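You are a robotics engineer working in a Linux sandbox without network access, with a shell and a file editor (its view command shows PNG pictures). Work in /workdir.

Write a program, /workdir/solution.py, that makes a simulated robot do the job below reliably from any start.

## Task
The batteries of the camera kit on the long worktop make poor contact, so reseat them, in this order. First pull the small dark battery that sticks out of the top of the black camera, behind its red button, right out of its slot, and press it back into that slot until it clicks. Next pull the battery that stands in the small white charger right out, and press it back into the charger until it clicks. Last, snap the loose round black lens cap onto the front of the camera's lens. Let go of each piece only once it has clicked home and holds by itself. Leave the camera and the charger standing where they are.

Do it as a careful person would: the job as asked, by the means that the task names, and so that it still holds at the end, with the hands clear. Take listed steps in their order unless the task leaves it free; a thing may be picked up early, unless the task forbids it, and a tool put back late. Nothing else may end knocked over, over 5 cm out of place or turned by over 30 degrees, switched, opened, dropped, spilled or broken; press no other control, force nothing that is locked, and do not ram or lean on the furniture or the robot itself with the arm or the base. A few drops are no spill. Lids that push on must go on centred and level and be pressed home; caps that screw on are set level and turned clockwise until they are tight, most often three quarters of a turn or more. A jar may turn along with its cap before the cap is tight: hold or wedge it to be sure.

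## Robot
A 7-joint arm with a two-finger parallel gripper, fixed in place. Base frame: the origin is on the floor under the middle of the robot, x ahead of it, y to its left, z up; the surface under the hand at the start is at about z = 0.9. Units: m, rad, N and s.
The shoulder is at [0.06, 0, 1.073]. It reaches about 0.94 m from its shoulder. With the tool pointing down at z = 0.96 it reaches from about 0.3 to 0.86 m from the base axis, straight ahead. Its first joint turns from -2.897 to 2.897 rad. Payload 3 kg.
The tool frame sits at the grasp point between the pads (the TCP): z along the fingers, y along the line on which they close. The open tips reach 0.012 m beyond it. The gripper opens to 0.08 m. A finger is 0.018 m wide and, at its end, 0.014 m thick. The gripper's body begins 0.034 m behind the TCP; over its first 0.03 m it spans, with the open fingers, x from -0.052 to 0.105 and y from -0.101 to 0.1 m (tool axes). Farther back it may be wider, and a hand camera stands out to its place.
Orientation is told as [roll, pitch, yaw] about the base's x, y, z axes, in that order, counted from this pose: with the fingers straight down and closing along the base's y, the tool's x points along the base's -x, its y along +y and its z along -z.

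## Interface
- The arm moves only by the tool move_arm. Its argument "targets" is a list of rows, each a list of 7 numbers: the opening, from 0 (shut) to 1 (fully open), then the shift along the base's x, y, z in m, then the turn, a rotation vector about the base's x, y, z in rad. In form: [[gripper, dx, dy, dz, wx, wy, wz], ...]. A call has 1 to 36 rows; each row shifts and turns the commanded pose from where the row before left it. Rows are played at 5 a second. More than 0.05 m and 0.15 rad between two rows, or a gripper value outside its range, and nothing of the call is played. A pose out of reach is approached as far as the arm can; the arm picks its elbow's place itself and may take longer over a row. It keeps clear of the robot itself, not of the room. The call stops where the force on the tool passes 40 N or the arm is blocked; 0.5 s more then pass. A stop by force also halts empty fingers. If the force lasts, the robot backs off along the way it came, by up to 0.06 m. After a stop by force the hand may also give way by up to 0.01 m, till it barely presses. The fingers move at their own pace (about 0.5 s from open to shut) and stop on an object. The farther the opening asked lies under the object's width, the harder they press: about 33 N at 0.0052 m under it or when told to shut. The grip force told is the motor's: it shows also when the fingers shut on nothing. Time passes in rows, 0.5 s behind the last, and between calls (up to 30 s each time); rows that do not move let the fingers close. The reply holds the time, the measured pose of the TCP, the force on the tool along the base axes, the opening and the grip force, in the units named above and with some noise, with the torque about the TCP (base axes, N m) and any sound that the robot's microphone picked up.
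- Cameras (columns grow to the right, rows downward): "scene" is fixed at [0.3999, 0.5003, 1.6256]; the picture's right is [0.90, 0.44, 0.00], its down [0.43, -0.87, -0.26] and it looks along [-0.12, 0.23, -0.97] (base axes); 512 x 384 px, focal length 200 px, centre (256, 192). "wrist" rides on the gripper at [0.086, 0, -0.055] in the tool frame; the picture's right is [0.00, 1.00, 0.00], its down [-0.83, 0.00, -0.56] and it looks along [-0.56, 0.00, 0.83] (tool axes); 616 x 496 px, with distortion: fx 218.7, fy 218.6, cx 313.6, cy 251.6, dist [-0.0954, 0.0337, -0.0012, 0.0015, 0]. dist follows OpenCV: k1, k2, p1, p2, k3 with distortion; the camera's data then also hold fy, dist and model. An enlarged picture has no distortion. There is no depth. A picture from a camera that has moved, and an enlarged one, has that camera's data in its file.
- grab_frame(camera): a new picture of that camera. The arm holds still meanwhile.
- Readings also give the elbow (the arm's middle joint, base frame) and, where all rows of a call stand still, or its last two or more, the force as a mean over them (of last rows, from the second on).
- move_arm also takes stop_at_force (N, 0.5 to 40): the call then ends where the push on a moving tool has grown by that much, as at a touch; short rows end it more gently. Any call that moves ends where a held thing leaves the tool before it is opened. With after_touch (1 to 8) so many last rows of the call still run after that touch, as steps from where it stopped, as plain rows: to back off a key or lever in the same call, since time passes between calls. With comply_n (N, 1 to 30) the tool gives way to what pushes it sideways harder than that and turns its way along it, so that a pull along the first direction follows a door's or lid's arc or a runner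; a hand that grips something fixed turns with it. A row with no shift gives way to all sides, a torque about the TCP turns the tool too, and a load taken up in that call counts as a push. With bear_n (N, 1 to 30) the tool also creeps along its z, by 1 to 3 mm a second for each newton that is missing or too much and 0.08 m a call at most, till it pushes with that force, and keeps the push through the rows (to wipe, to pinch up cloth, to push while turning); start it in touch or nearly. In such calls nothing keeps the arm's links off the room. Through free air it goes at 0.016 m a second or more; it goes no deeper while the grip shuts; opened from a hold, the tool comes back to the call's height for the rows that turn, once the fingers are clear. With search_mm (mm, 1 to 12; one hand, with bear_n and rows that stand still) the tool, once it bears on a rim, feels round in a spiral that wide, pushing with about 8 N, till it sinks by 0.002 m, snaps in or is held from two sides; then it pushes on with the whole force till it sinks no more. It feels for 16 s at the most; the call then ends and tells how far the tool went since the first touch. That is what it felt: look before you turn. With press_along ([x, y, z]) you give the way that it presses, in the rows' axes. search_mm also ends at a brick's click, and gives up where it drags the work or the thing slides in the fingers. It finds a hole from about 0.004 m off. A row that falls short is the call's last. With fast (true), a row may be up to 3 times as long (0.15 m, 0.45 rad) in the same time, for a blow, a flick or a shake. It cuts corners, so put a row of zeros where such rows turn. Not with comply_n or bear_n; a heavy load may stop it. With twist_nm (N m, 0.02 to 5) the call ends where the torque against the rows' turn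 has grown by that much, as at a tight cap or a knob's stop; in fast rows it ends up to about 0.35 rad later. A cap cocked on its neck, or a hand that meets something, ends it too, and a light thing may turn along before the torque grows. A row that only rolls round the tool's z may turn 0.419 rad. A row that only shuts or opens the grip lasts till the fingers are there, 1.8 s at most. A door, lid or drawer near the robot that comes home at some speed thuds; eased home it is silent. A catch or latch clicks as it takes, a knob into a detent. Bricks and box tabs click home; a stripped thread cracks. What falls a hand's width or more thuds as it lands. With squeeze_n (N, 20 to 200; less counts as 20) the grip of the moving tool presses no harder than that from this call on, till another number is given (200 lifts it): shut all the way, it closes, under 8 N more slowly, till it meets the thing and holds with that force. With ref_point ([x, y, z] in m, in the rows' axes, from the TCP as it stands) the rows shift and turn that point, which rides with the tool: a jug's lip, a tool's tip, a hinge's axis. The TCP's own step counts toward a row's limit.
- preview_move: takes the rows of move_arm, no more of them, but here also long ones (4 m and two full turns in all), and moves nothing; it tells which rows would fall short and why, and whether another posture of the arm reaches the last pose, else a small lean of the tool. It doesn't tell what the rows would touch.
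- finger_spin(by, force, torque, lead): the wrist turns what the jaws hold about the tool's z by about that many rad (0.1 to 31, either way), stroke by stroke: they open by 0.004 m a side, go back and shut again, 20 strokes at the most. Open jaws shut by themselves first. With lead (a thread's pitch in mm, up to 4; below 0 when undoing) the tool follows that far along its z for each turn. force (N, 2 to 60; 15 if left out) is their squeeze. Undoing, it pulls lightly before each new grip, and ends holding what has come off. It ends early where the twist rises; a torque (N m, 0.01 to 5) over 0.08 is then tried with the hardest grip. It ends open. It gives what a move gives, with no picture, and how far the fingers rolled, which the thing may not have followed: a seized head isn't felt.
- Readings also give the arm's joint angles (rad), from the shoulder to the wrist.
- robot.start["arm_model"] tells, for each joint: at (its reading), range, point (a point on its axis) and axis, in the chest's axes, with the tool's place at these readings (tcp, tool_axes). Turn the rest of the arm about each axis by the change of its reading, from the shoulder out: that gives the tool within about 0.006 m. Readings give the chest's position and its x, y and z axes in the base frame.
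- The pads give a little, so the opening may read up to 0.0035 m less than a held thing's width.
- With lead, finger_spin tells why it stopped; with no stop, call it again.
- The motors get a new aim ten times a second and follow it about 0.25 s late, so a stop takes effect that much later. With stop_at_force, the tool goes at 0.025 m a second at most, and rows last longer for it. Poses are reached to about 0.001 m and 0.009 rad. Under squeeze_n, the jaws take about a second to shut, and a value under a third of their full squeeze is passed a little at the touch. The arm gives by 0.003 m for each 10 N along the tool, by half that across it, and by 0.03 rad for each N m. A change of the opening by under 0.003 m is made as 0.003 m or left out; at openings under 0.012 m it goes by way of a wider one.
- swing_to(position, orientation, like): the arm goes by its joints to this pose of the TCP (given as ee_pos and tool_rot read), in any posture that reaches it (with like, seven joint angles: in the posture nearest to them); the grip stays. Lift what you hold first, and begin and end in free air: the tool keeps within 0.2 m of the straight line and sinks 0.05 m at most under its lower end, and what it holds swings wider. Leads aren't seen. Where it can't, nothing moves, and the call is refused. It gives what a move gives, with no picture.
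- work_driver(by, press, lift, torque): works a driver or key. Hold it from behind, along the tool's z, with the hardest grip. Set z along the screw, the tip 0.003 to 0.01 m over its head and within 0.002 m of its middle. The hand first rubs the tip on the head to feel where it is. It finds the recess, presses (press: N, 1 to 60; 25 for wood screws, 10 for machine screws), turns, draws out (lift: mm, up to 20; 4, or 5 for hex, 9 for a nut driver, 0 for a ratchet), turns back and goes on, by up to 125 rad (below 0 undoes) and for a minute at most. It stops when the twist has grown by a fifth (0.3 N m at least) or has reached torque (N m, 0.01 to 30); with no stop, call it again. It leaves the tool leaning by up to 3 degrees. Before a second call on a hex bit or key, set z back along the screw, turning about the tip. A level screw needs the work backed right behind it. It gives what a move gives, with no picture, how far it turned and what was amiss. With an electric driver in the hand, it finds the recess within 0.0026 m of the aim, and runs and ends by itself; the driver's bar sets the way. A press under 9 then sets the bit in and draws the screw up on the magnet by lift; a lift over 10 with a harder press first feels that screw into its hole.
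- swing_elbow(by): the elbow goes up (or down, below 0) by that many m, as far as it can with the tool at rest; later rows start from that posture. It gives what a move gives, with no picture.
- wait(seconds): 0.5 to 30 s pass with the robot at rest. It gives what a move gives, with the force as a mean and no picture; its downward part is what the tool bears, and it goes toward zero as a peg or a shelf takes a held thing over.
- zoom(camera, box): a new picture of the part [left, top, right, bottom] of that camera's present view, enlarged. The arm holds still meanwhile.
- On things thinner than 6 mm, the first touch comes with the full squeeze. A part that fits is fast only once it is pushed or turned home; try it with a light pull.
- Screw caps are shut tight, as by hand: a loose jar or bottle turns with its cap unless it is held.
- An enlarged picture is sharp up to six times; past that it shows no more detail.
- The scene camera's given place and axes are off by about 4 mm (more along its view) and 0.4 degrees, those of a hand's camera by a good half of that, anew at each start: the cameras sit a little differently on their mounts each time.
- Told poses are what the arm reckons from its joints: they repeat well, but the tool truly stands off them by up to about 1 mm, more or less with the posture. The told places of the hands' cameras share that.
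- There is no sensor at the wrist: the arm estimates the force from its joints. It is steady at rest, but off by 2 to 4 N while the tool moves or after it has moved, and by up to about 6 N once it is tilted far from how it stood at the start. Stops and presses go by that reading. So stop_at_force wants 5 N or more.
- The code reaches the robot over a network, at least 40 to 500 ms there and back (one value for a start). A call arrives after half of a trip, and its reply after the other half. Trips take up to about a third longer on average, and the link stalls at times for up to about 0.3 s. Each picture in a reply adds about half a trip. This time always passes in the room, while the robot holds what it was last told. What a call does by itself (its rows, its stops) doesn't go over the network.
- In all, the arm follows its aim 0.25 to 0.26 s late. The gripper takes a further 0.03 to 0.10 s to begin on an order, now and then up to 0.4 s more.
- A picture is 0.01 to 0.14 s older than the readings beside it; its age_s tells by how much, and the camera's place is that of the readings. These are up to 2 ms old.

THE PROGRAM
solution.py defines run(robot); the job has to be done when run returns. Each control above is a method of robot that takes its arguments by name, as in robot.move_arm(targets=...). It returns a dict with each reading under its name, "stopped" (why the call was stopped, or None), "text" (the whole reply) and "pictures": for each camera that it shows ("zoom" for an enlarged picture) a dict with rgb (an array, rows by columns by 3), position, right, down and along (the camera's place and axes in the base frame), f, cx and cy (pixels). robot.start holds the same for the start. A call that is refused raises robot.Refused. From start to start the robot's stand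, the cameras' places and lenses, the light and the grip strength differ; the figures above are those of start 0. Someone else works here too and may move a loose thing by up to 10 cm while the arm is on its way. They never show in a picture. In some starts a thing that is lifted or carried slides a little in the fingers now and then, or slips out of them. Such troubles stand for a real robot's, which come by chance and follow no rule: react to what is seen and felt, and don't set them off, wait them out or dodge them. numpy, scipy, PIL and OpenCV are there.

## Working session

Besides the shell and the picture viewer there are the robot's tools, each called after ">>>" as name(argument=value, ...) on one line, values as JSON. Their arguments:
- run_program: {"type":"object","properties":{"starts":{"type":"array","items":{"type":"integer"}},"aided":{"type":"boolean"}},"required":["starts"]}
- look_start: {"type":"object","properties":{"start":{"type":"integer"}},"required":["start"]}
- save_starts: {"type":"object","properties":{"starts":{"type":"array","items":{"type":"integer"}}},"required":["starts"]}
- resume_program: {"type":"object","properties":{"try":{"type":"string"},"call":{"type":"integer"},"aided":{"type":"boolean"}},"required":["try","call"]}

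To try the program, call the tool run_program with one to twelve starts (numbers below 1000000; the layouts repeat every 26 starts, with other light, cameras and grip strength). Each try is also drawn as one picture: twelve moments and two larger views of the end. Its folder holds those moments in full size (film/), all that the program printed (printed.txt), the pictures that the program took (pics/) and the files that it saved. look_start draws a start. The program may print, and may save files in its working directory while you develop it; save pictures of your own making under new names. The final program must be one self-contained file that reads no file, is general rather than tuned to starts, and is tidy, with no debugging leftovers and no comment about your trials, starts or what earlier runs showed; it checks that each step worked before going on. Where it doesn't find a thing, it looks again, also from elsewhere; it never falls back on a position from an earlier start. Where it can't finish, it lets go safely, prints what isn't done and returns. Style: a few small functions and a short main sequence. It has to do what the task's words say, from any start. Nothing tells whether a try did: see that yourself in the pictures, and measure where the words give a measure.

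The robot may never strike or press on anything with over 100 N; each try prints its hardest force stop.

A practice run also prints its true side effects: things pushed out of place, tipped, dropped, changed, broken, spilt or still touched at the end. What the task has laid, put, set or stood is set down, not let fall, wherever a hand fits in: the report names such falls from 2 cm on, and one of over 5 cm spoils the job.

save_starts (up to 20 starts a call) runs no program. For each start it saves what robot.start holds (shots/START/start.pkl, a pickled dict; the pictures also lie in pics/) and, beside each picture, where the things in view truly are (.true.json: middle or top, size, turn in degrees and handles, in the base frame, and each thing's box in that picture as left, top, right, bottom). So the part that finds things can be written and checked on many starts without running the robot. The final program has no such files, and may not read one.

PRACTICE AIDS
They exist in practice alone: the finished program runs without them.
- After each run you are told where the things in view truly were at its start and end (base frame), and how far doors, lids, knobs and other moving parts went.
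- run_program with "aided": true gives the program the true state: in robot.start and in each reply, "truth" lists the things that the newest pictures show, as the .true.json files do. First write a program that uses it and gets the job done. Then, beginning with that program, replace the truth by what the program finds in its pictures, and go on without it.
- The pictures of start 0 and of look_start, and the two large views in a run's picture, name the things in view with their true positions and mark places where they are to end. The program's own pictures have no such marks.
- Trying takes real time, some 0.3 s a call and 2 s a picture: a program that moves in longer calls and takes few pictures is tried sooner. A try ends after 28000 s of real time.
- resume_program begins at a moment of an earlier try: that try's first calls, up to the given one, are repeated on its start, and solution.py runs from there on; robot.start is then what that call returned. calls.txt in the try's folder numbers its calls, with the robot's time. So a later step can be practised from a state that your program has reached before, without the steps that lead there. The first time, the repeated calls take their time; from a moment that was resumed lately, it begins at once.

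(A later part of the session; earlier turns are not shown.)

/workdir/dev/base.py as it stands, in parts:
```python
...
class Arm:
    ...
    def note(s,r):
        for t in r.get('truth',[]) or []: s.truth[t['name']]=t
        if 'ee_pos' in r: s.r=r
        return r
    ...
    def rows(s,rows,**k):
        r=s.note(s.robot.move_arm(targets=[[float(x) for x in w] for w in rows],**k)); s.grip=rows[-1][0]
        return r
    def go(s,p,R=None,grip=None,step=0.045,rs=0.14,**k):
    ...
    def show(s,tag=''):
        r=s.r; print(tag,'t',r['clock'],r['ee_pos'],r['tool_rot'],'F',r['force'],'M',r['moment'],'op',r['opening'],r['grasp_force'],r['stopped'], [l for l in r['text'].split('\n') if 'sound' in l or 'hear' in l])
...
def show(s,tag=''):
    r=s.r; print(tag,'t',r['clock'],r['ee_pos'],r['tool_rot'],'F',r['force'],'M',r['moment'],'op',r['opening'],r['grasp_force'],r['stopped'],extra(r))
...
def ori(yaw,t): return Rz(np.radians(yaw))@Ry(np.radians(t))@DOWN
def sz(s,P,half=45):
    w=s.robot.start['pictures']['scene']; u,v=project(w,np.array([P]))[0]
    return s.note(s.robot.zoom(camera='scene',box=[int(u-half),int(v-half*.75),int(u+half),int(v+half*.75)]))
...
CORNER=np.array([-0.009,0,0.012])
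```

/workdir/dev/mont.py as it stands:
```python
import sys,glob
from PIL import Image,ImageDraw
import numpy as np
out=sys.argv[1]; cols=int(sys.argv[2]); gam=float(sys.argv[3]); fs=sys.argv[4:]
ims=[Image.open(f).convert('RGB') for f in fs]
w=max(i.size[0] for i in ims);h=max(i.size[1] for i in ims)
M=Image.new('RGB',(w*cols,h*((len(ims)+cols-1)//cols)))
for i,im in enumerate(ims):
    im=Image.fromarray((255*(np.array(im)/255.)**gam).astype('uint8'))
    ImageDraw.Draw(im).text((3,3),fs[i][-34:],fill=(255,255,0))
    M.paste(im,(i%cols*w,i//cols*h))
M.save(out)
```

View /workdir/m.png

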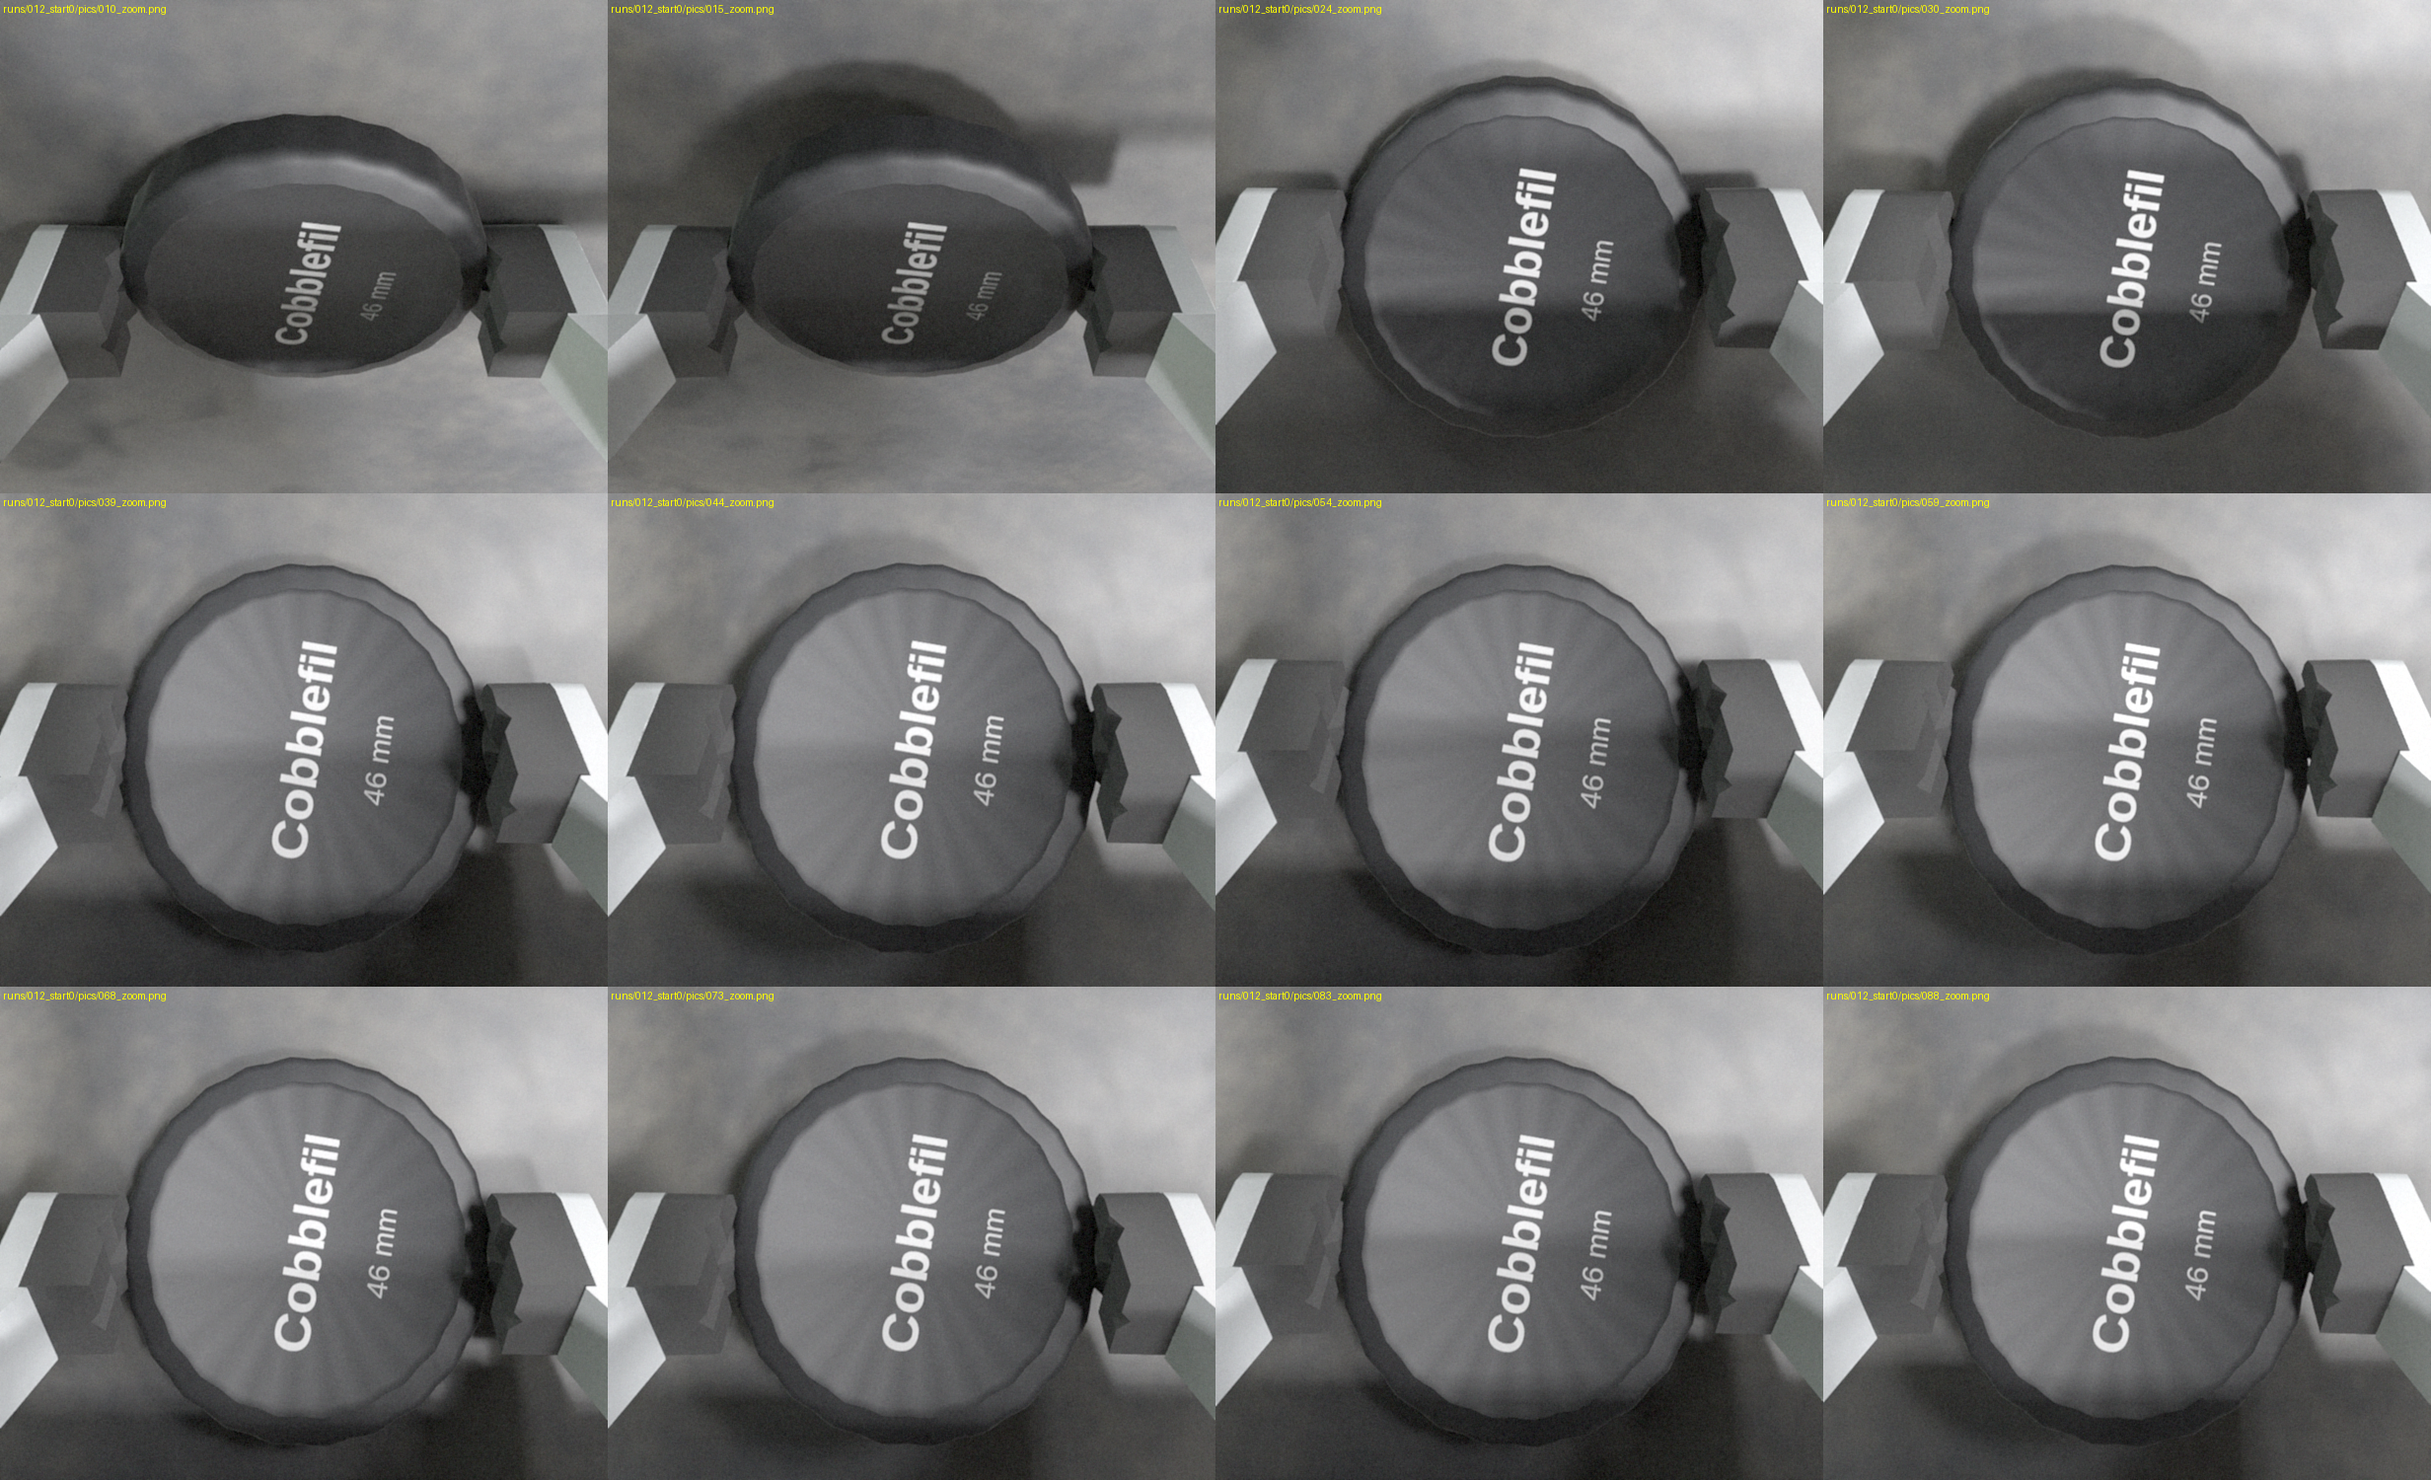

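```bash
cd /workdir; ls; ls dev runs; cat dev/base.py; cat dev/geo.py; cat dev/last.sh
```

```text
dev
m.png
m_scene_0.png
m_scene_18.png
m_scene_9.png
m_wrist_0.png
m_wrist_18.png
m_wrist_9.png
pics
runs
shots
solution.py
start0
summ.py
dev:
base.py
cal1.py
cal2.py
dim1.py
e009.npy
e1.py
e2.py
e3.py
e4.py
e5.py
e6.py
e7.py
e8.py
e9.py
geo.py
last.sh
mont.py

runs:
003_start1
004_start0
005_start0
006_start0
007_start0
008_start0
009_start0
010_start0
011_start0
012_start0
import numpy as np, cv2, pickle
from scipy.spatial.transform import Rotation as Rot
DOWN=np.diag([-1.,1.,-1.])
def Rz(a): return Rot.from_rotvec([0,0,a]).as_matrix()
def Rx(a): return Rot.from_rotvec([a,0,0]).as_matrix()
def Ry(a): return Rot.from_rotvec([0,a,0]).as_matrix()
class Arm:
    def __init__(s,robot):
        s.robot=robot; s.r=robot.start; s.grip=s.r['opening']/0.08; s.grip=min(1,s.grip); s.n=0; s.truth={}; s.note(s.r)
    def note(s,r):
        for t in r.get('truth',[]) or []: s.truth[t['name']]=t
        if 'ee_pos' in r: s.r=r
        return r
    @property
    def p(s): return np.array(s.r['ee_pos'])
    @property
    def R(s): return Rot.from_euler('xyz',s.r['tool_rot']).as_matrix()@DOWN
    def rows(s,rows,**k):
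        r=s.note(s.robot.move_arm(targets=[[float(x) for x in w] for w in rows],**k)); s.grip=rows[-1][0]
        return r
    def go(s,p,R=None,grip=None,step=0.045,rs=0.14,**k):
        g=s.grip if grip is None else grip
        d=np.array(p)-s.p; w=np.zeros(3) if R is None else Rot.from_matrix(R@s.R.T).as_rotvec()
        n=int(max(1,np.ceil(np.linalg.norm(d)/step),np.ceil(np.linalg.norm(w)/rs)))
        row=[g,*(d/n),*(w/n)]
        while n>0:
            r=s.rows([row]*min(n,36),**k); n-=36
            if r['stopped']: print('STOP',r['stopped']); break
        return r
    def show(s,tag=''):
        r=s.r; print(tag,'t',r['clock'],r['ee_pos'],r['tool_rot'],'F',r['force'],'M',r['moment'],'op',r['opening'],r['grasp_force'],r['stopped'], [l for l in r['text'].split('\n') if 'sound' in l or 'hear' in l])
    def zoom_at(s,P,half=51):
        pic=s.robot.grab_frame(camera='wrist')['pictures']['wrist']
        u,v=project(pic,np.array([P]))[0]
        hv=half*496/616
        u=np.clip(u,half,616-half); v=np.clip(v,hv,496-hv)
        z=s.note(s.robot.zoom(camera='wrist',box=[int(u-half),int(v-hv),int(u+half),int(v+hv)]))
        return z['pictures']['zoom']
def project(pic,P):
    d=np.asarray(P)-pic['position']
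    z=d@pic['along']; x=d@pic['right']/z; y=d@pic['down']/z
    if pic.get('dist') is not None:
        k1,k2,p1,p2,k3=pic['dist']; r2=x*x+y*y; k=1+k1*r2+k2*r2*r2+k3*r2**3
        x,y=x*k+2*p1*x*y+p2*(r2+2*x*x),y*k+p1*(r2+2*y*y)+2*p2*x*y
    return np.stack([pic['cx']+pic['f']*x,pic['cy']+pic.get('fy',pic['f'])*y],-1)
CAM_T=np.array([0.086,0,-0.055]); CAM_A=np.array([-0.5625,0,0.8268])
def view_pose(P,R,dist):
    return np.array(P)-R@(CAM_T+CAM_A*dist)
def extra(r):
    std=('clock','ee_pos','tool_rot','force:','moment','opening','grasp_force','joint angles','elbow','joints allow','chest')
    return [l for l in r['text'].split('\n') if not l.startswith(std)]
def show(s,tag=''):
    r=s.r; print(tag,'t',r['clock'],r['ee_pos'],r['tool_rot'],'F',r['force'],'M',r['moment'],'op',r['opening'],r['grasp_force'],r['stopped'],extra(r))
Arm.show=show
def fine(s,p,R,n=3,tol=0.0003,**k):
    for i in range(n):
        s.go(p,R,**k)
        if np.linalg.norm(s.p-p)<tol and Rot.from_matrix(R@s.R.T).magnitude()<0.003: break
Arm.fine=fine
def tr(s,*names):
    return ' | '.join(f"{n}: {s.truth[n]['centre']} y{s.truth[n].get('yaw')} t{s.truth[n].get('tilt')}" for n in names if n in s.truth)
Arm.tr=tr
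def show(s,tag=''):
    r=s.r; print(tag,'t',r['clock'],r['ee_pos'],r['tool_rot'],'F',r['force'],'M',r['moment'],'op',r['opening'],r['grasp_force'],(r['stopped'] or '')[:60],[e[:200] for e in extra(r) if not e.startswith(('stopped','mean'))], s.tr(*s.watch))
Arm.show=show; Arm.watch=()
def zoom_box(s,P,rad,save=None):
    """zoom on a sphere, without an extra frame"""
    w=s.robot.start['pictures']['wrist']
    R0=Rot.from_euler('xyz',s.robot.start['tool_rot']).as_matrix()@DOWN; p0=np.array(s.robot.start['ee_pos'])
    Q=s.R@R0.T
    pic=dict(w,position=s.p+Q@(w['position']-p0),right=Q@w['right'],down=Q@w['down'],along=Q@w['along'],dist=None)
    u,v=project(pic,np.array([P]))[0]; h=max(52,rad*w['f']/((P-pic['position'])@pic['along'])); hv=h*496/616
    u=np.clip(u,h,616-h); v=np.clip(v,hv,496-hv)
    z=s.note(s.robot.zoom(camera='wrist',box=[int(u-h),int(v-hv),int(u+h),int(v+hv)]))
    pic=z['pictures']['zoom']
    if save: pickle.dump(dict(pic,p=s.p,R=s.R,opening=s.r['opening'],truth=s.truth),open(save+'.pkl','wb'))
    return pic
Arm.zb=zoom_box
def ori(yaw,t): return Rz(np.radians(yaw))@Ry(np.radians(t))@DOWN
def sz(s,P,half=45):
    w=s.robot.start['pictures']['scene']; u,v=project(w,np.array([P]))[0]
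    return s.note(s.robot.zoom(camera='scene',box=[int(u-half),int(v-half*.75),int(u+half),int(v+half*.75)]))
Arm.sz=sz
CORNER=np.array([-0.009,0,0.012])
import sys; sys.path.insert(0,'/workdir/dev')
from base import *
from PIL import Image, ImageDraw
from scipy.optimize import least_squares
def load(run,name): return pickle.load(open(f'/workdir/runs/{run}/{name}.pkl','rb'))
def corr(pic,e):
    """e: 3 shifts (camera axes), 3 turns (camera axes)"""
    A=np.stack([pic['right'],pic['down'],pic['along']],1)
    B=A@Rot.from_rotvec(e[3:6]).as_matrix()
    return dict(pic,position=pic['position']+A@e[:3],right=B[:,0],down=B[:,1],along=B[:,2])
def rect(pic,O,U,V,w,h,res):
    a=(np.arange(int(w/res))+.5)*res-w/2; b=(np.arange(int(h/res))+.5)*res-h/2
    P=np.array(O)+a[None,:,None]*np.array(U)+b[:,None,None]*np.array(V)
    uv=project(pic,P).astype('f4')-0.5*0
    return cv2.remap(pic['rgb'],uv[...,0],uv[...,1],cv2.INTER_CUBIC)
def ray(pic,u,v):
    d=pic['along']+pic['right']*(u-pic['cx'])/pic['f']+pic['down']*(v-pic['cy'])/pic['f']; return d/np.linalg.norm(d)
def hit(pic,u,v,z):
    d=ray(pic,u,v); return pic['position']+d*(z-pic['position'][2])/d[2]
def gam(im,g=0.6): return (255*(im/255.)**g).astype('uint8')
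def grid(im,w,h,res,step=0.005,O=(0,0),sx=1,sy=-1):
    I=Image.fromarray(im); D=ImageDraw.Draw(I,'RGBA')
    for k in range(-100,100):
        x=(k*step+w/2)/res; y=(k*step+h/2)/res
        c=(255,255,0,70 if k%2 else 130)
        if 0<=x<I.size[0]:
            D.line([x,0,x,I.size[1]],fill=c); 
            if k%2==0: D.text((x+1,0),f'{(O[0]+sx*k*step)*1000:.0f}',fill=(255,255,0,255))
        if 0<=y<I.size[1]:
            D.line([0,y,I.size[0],y],fill=c)
            if k%2==0: D.text((0,y+1),f'{(O[1]+sy*k*step)*1000:.0f}',fill=(255,255,0,255))
    return np.array(I)
def tile(ims,cols,out='/workdir/m.png'):
    h=max(i.shape[0] for i in ims); w=max(i.shape[1] for i in ims)
    M=np.zeros((h*((len(ims)+cols-1)//cols),w*cols,3),'uint8')
    for i,im in enumerate(ims):
        if im.ndim==2: im=np.dstack([im]*3)
        M[i//cols*h:i//cols*h+im.shape[0],i%cols*w:i%cols*w+im.shape[1]]=im
    Image.fromarray(M).save(out)
d=$(ls -d runs/* | tail -1); echo $d; cut -c1-${2:-330} $d/printed.txt; python3 dev/mont.py m.png ${1:-3} 0.7 $d/pics/*zoom.png
```

```bash
cd /workdir; cat dev/e9.py; echo ------; cat dev/e8.py; echo -----; cat dev/e7.py; cat shots/0/pics/*wrist.true.json | head -80
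```

```text
def run(robot):
    a=Arm(robot); a.watch=('lens cap',)
    a.go([0.4,0.4,1.1],ori(90,0))
    a.go([0.5,0.42,1.05],ori(190,0))
    a.note(robot.grab_frame(camera='wrist'))
    for t,off,sq in ((0,0,200),(30,0,200),(48,0,200),(48,0.003,200),(48,-0.003,200),(48,0,20)):
        cap=np.array(a.truth['lens cap']['centre']); cap[2]=0.9
        R=ori(190,t)
        P=cap-R@(CORNER if t else CORNER*[0,0,1])+off*np.array([np.cos(np.radians(10)),np.sin(np.radians(10)),0])
        a.go(P+[0,0,0.03],R,grip=0.9); 
        a.go(P+[0,0,0.006],R)
        a.rows([[0.9,0,0,-0.002,0,0,0]]*10,stop_at_force=6); a.show(f'touch {t} {off} {sq}')
        a.rows([[0,0,0,0,0,0,0]]*5,squeeze_n=sq); a.show('shut'); a.zb(cap,0.05)
        a.rows([[0,0,0,0.005,0,0,0]]*3); a.show('lift')
        for i in range(2): a.note(robot.wait(seconds=2)); a.show('wait')
        a.zb(cap+[0,0,0.015],0.05)
        a.rows([[0,0,0,-0.003,0,0,0]]*5,stop_at_force=6); a.show('down')
        a.rows([[0.9,0,0,0,0,0,0]]*2+[[0.9,0,0,0.02,0,0,0]]); a.note(robot.grab_frame(camera='wrist'))
------
def run(robot):
    a=Arm(robot); a.watch=('camera','lens cap')
    cap=np.array([0.55,0.45,0.9])
    a.go([0.4,0.4,1.1],ori(90,0))
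    a.go([0.5,0.42,1.05],ori(190,0)); a.show(); print(a.r['joint angles'])
    R=ori(190,48)
    P=cap-R@CORNER
    a.go(P+[0,0,0.06],R,grip=0.9); a.show(); print(a.r['joint angles']); a.zb(cap,0.06)
    a.fine(P+[0,0,0.012],R); a.zb(cap,0.06)
    a.rows([[0.9,0,0,-0.002,0,0,0]]*10,stop_at_force=6); a.show('touch')
    a.rows([[0.9,0,0,0.0006,0,0,0]]); a.show('up')
    a.rows([[0,0,0,0,0,0,0]]*3); a.show('shut'); a.zb(cap,0.05,'grip'); a.sz(cap)
    Ct=a.R.T@(cap-a.p); Nt=a.R.T@np.array([0,0,-1.]); print('Ct',Ct,Nt)
    a.go(a.p+[0,0,0.12]); a.show('lift'); a.zb(a.p+a.R@Ct,0.05,'held')
    a.go([0.45,0.45,1.05],ori(140,0)); a.show(); print(a.r['joint angles'])
    a.go([0.362,0.5,1.0],ori(90,-42)); a.show(); print(a.r['joint angles']); a.zb(a.p+a.R@Ct,0.05,'held2'); a.sz(a.p)
    a.go([0.362,0.5,1.2],ori(90,-42)); a.go([0.362,0.5,1.3],ori(90,-90)); a.show(); a.sz(a.p)
-----
def run(robot):
    a=Arm(robot); a.watch=('camera','camera battery')
    bat=np.array([0.3113,0.649,0.982])
    R=Rz(np.pi/2)@DOWN
    a.go(bat+[0,-0.05,0.1],R,grip=0.41)
    a.fine(bat+[0,0,0.018],R); a.zb(bat,0.04); a.show('above')
    a.go(bat+[0,0,0.005],R,step=0.004); a.show('at'); a.zb(bat,0.04)
    a.rows([[0,0,0,0,0,0,0]]*3); a.show('shut')
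    a.rows([[0,0,0,-0.003,0,0,0]]*3); a.show('push')
    for s in (1,1,1,-1,-1,-1,-1,-1,-1,1,1,1):
        a.rows([[0,0,0,0,0.03*s,0,0]]); a.show('tilt'); 
    a.zb(bat,0.04)
    a.rows([[0,0,0,0.003,0,0,0]]*3); a.show('unpush')
    a.rows([[0.41,0,0,0,0,0,0]]*3); a.show('open')
    a.rows([[0.41,0,0,-0.002,0,0,0]]*8,stop_at_force=6); a.show('touch'); a.zb(bat,0.04)
    a.rows([[0,0,0,0,0,0,0]]*3); a.show('shut')
    a.rows([[0,0,0,-0.003,0,0,0]]*3); a.show('push')
    for s in (1,1,1,1,1,1):
        a.rows([[0,0,0,0,0.02*s,0,0]]); a.show('tilt'); 
        if 'pop' in a.r['text']: break
    a.zb(bat,0.04)
    a.rows([[0,0,0,0.003,0,0,0]]*3); a.show('unpush')
    a.go(a.p+[0,0,0.003],R); a.show('level')
    for i in range(8):
        a.rows([[0,0,0,0.005,0,0,0]]); a.show('pull'); 
    a.zb(a.p-[0,0,0.03],0.05); a.show()
{"time_s": 0.0, "things": [{"name": "camera", "centre": [0.36, 0.626, 0.948], "size": [0.151, 0.082, 0.096], "yaw": 0.0, "tilt": 0, "foot_top_z": [0.9, 0.996], "box": [411, 189, 473, 268]}, {"name": "battery charger", "centre": [0.15, 0.676, 0.921], "size": [0.072, 0.08, 0.043], "yaw": 0.0, "tilt": 0, "foot_top_z": [0.9, 0.943], "box": [460, 65, 545, 127]}, {"name": "lens focus ring", "centre": [0.362, 0.582, 0.937], "handles": [[0.362, 0.587, 0.937]], "moves": "turns", "axis": [0.0, -1.0, 0.0], "pivot": [0.362, 0.599, 0.937], "now": 0.0, "shut_open": [0.0, 90.0], "box": [397, 214, 426, 246]}, {"name": "shutter button", "centre": [0.308, 0.599, 0.973], "handles": [[0.308, 0.599, 0.976]], "moves": "slides", "axis": [0.0, 0.0, -1.0], "now": -0.0, "shut_open": [0.0, 0.002], "box": [431, 208, 440, 215]}, {"name": "camera power button", "centre": [0.308, 0.622, 0.973], "handles": [[0.308, 0.622, 0.976]], "moves": "slides", "axis": [0.0, 0.0, -1.0], "now": -0.0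, "shut_open": [0.0, 0.002], "box": [445, 208, 453, 216]}, {"name": "camera battery", "centre": [0.311, 0.649, 0.962], "size": [0.03, 0.015, 0.04], "yaw": 0.0, "tilt": 0, "foot_top_z": [0.942, 0.982], "box": [456, 204, 474, 224]}, {"name": "mode dial", "centre": [0.404, 0.637, 0.978], "handles": [[0.404, 0.637, 0.979]], "moves": "turns", "axis": [0.0, 0.0, -1.0], "pivot": [0.404, 0.637, 0.972], "now": 0.0, "shut_open": [0.0, 200.0], "box": [433, 254, 448, 266]}, {"name": "spare battery", "centre": [0.15, 0.682, 0.947], "size": [0.03, 0.015, 0.04], "yaw": 0.0, "tilt": 0, "foot_top_z": [0.927, 0.967], "box": [506, 81, 546, 112]}]}
```

View /workdir/start0/pics/000_wrist.png

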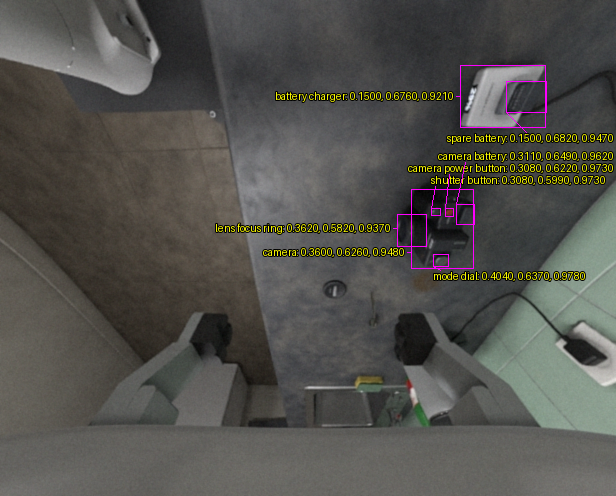

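```bash
cd /workdir; python3 dev/mont.py m.png 3 0.7 runs/009_start0/pics/*zoom.png; ls runs/009_start0 runs/009_start0/pics | head -80
```

```text
runs/009_start0:
calls.txt
cam0.pkl
cam1.pkl
cam2.pkl
cam3.pkl
cam4.pkl
cam5.pkl
cam6.pkl
cam7.pkl
cap0.pkl
cap1.pkl
cap2.pkl
cap3.pkl
chg0.pkl
chg1.pkl
chg2.pkl
chg3.pkl
chg4.pkl
film
film.png
fing80.pkl
pics
printed.txt
solution.py

runs/009_start0/pics:
000_scene.json
000_scene.png
000_wrist.json
000_wrist.png
002_zoom.json
002_zoom.png
004_zoom.json
004_zoom.png
007_zoom.json
007_zoom.png
009_zoom.json
009_zoom.png
011_zoom.json
011_zoom.png
014_zoom.json
014_zoom.png
017_zoom.json
017_zoom.png
019_zoom.json
019_zoom.png
022_zoom.json
022_zoom.png
026_zoom.json
026_zoom.png
028_zoom.json
028_zoom.png
031_zoom.json
031_zoom.png
033_zoom.json
033_zoom.png
036_zoom.json
036_zoom.png
040_zoom.json
040_zoom.png
042_zoom.json
042_zoom.png
045_zoom.json
045_zoom.png
047_zoom.json
047_zoom.png
```

View /workdir/m.png

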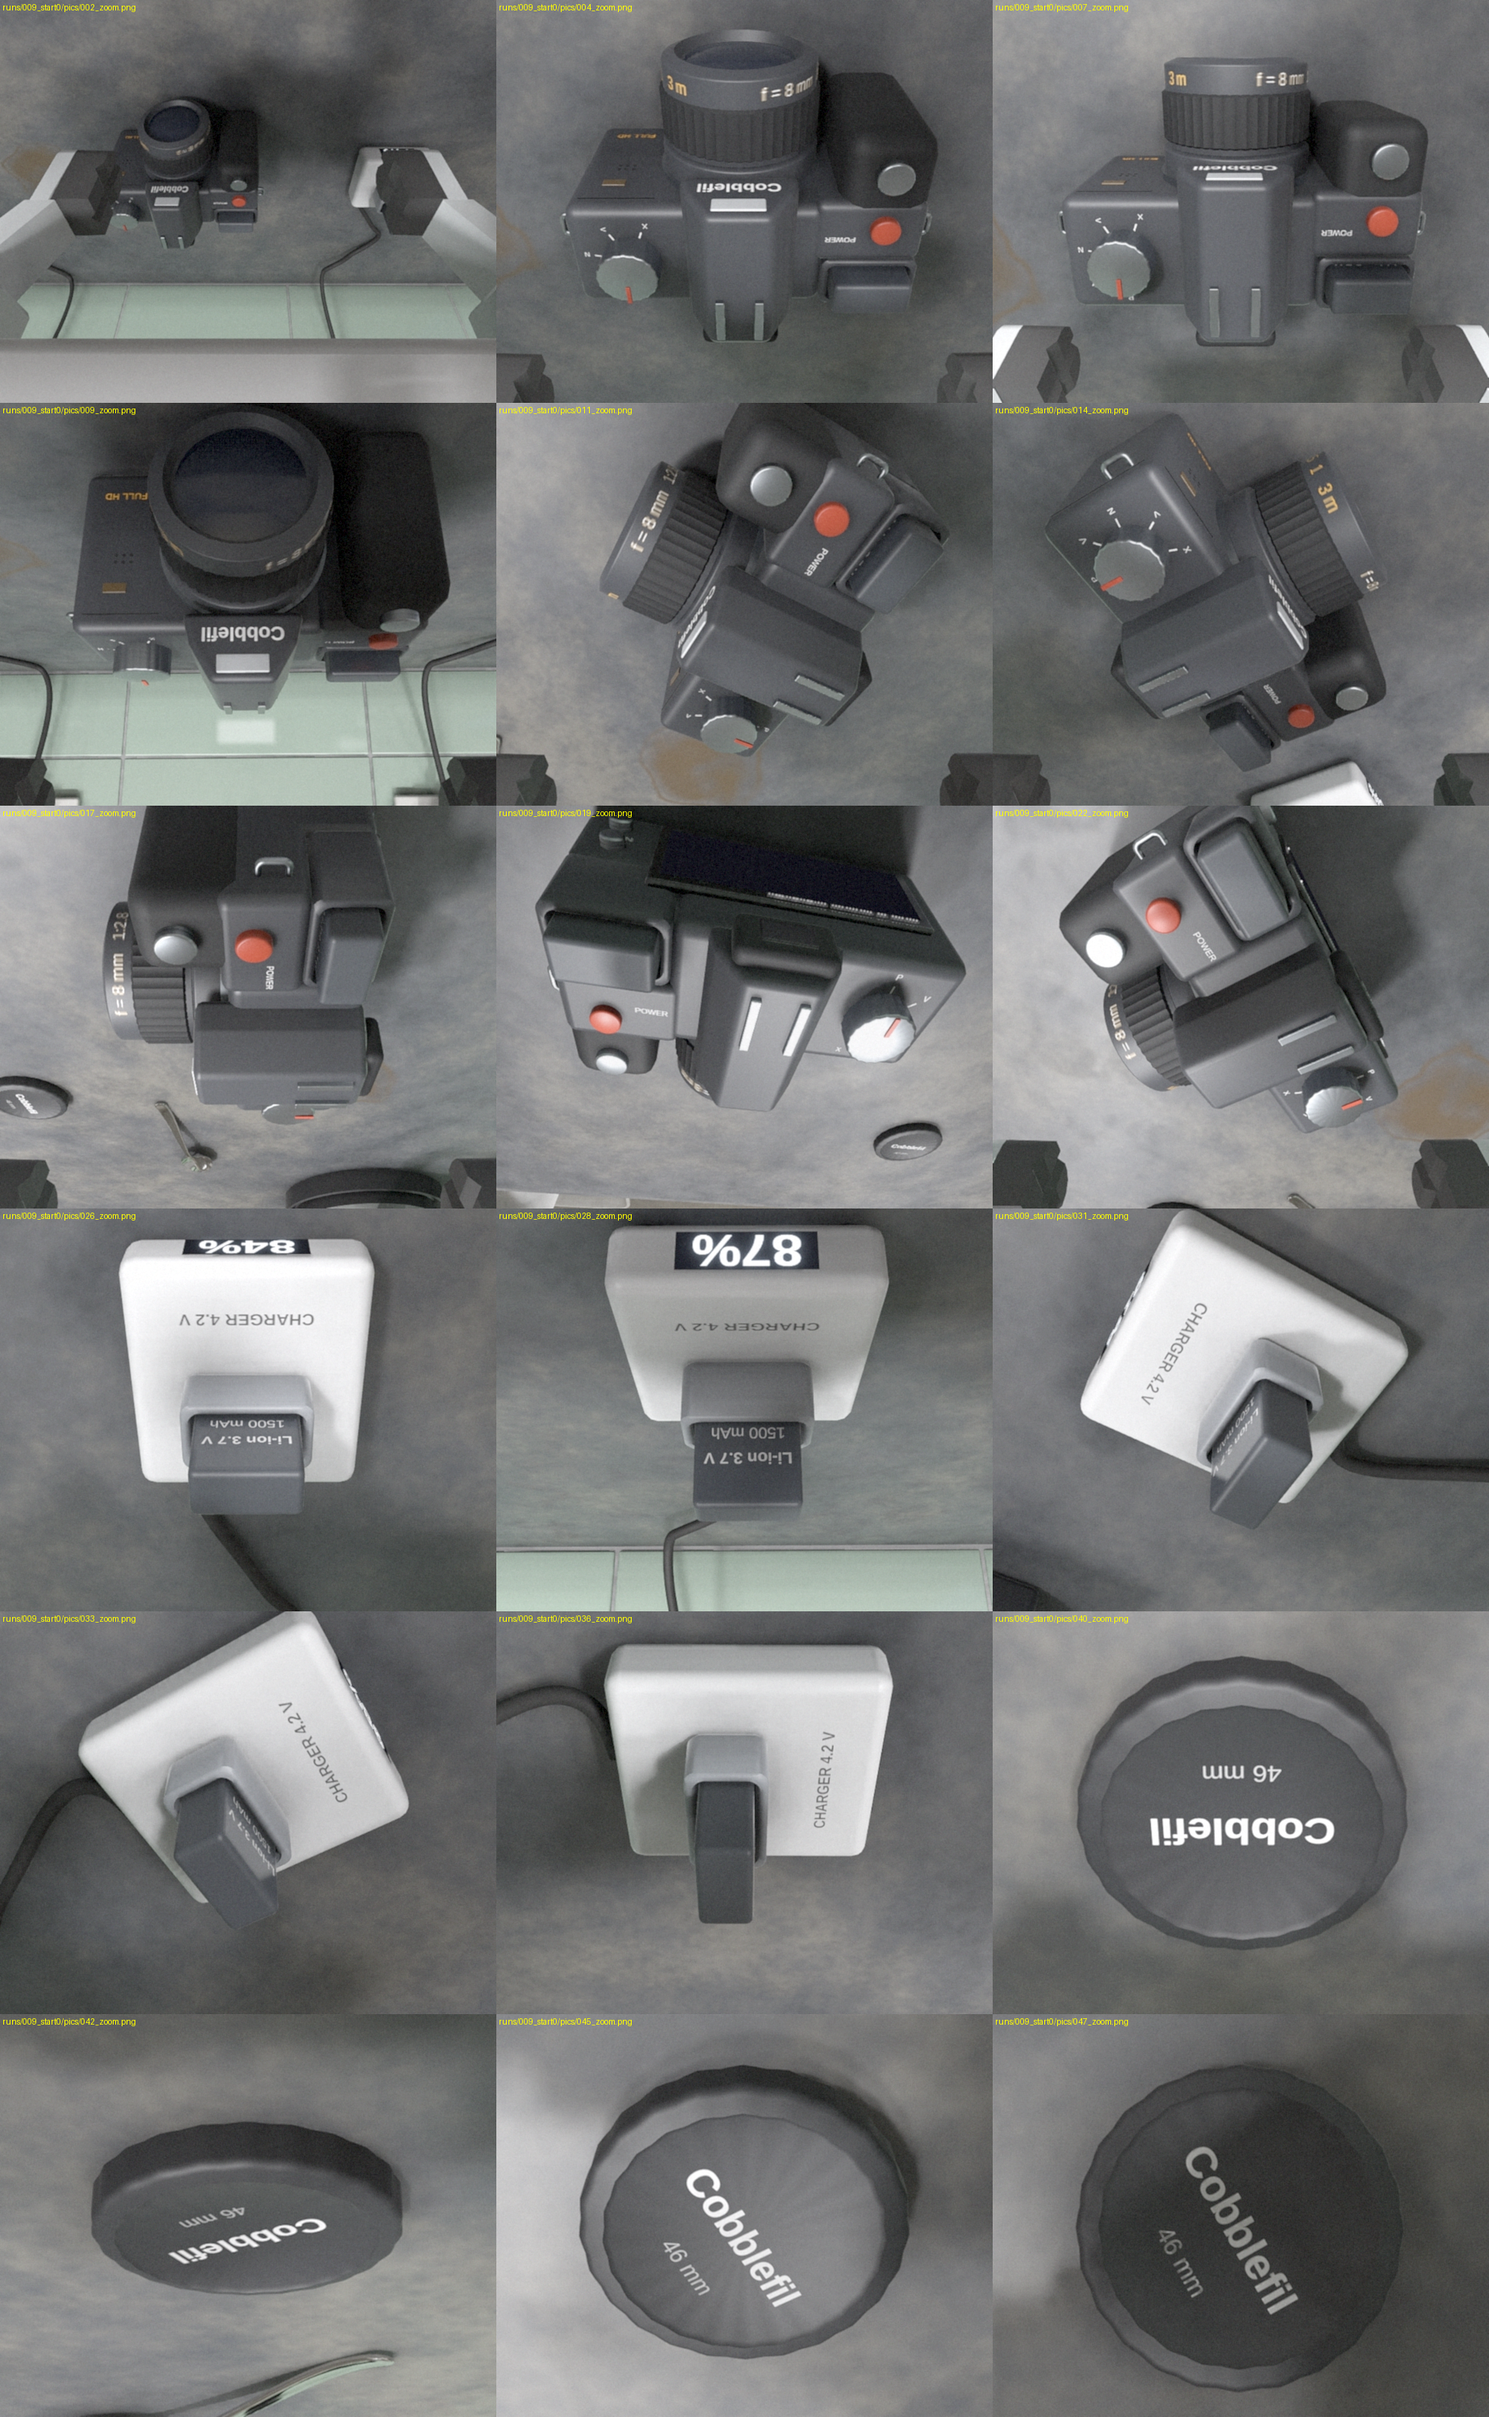

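```bash
cd /workdir; cat > dev/e10.py <<'E'
def run(robot):
    a=Arm(robot); a.watch=('camera','lens cap')
    cap=np.array([0.55,0.45,0.9])
    a.go([0.4,0.4,1.1],ori(90,0))
    a.go([0.5,0.42,1.05],ori(190,0)); a.note(robot.grab_frame(camera='wrist'))
    cap=np.array(a.truth['lens cap']['centre']); cap[2]=0.9
    R=ori(190,48)
    P=cap-R@CORNER
    a.go(P+[0,0,0.04],R,grip=0.9)
    a.go(P+[0,0,0.006],R)
    a.rows([[0.9,0,0,-0.002,0,0,0]]*10,stop_at_force=6); a.show('touch')
    a.rows([[0,0,0,0,0,0,0]]*4); a.show('shut'); a.zb(cap,0.05,'grip')
    Ct=a.R.T@(cap-a.p); Nt=a.R.T@np.array([0,0,-1.]); print('Ct',Ct,Nt)
    a.go(a.p+[0,0,0.06],step=0.02); a.show('lift'); a.zb(a.p+a.R@Ct,0.05,'held')
    R=ori(90,-42); L=np.array([0.362,0.567,0.937])
    P=L-R@Ct
    a.go(P+[0,-0.06,0.06],R,step=0.02,rs=0.08); a.show(); print(a.r['joint angles']); a.zb(a.p+a.R@Ct,0.05,'held2'); a.sz(a.p,25)
    a.go(P+[0,-0.03,0.0],R,step=0.02); a.show(); a.zb(a.p+a.R@Ct,0.06,'held3'); a.sz(a.p,25)
    a.go(P+[0,-0.008,0.0],R,step=0.01); a.show(); a.zb(a.p+a.R@Ct,0.06,'held4'); a.sz(a.p,25)
    for i in range(10):
        a.rows([[0,0,0.002,0,0,0,0]]); a.zb(a.p+a.R@Ct,0.06); a.show('push')
    a.sz(a.p,25)
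E
cat dev/base.py dev/e10.py > solution.py
```

```text
(no output)
```

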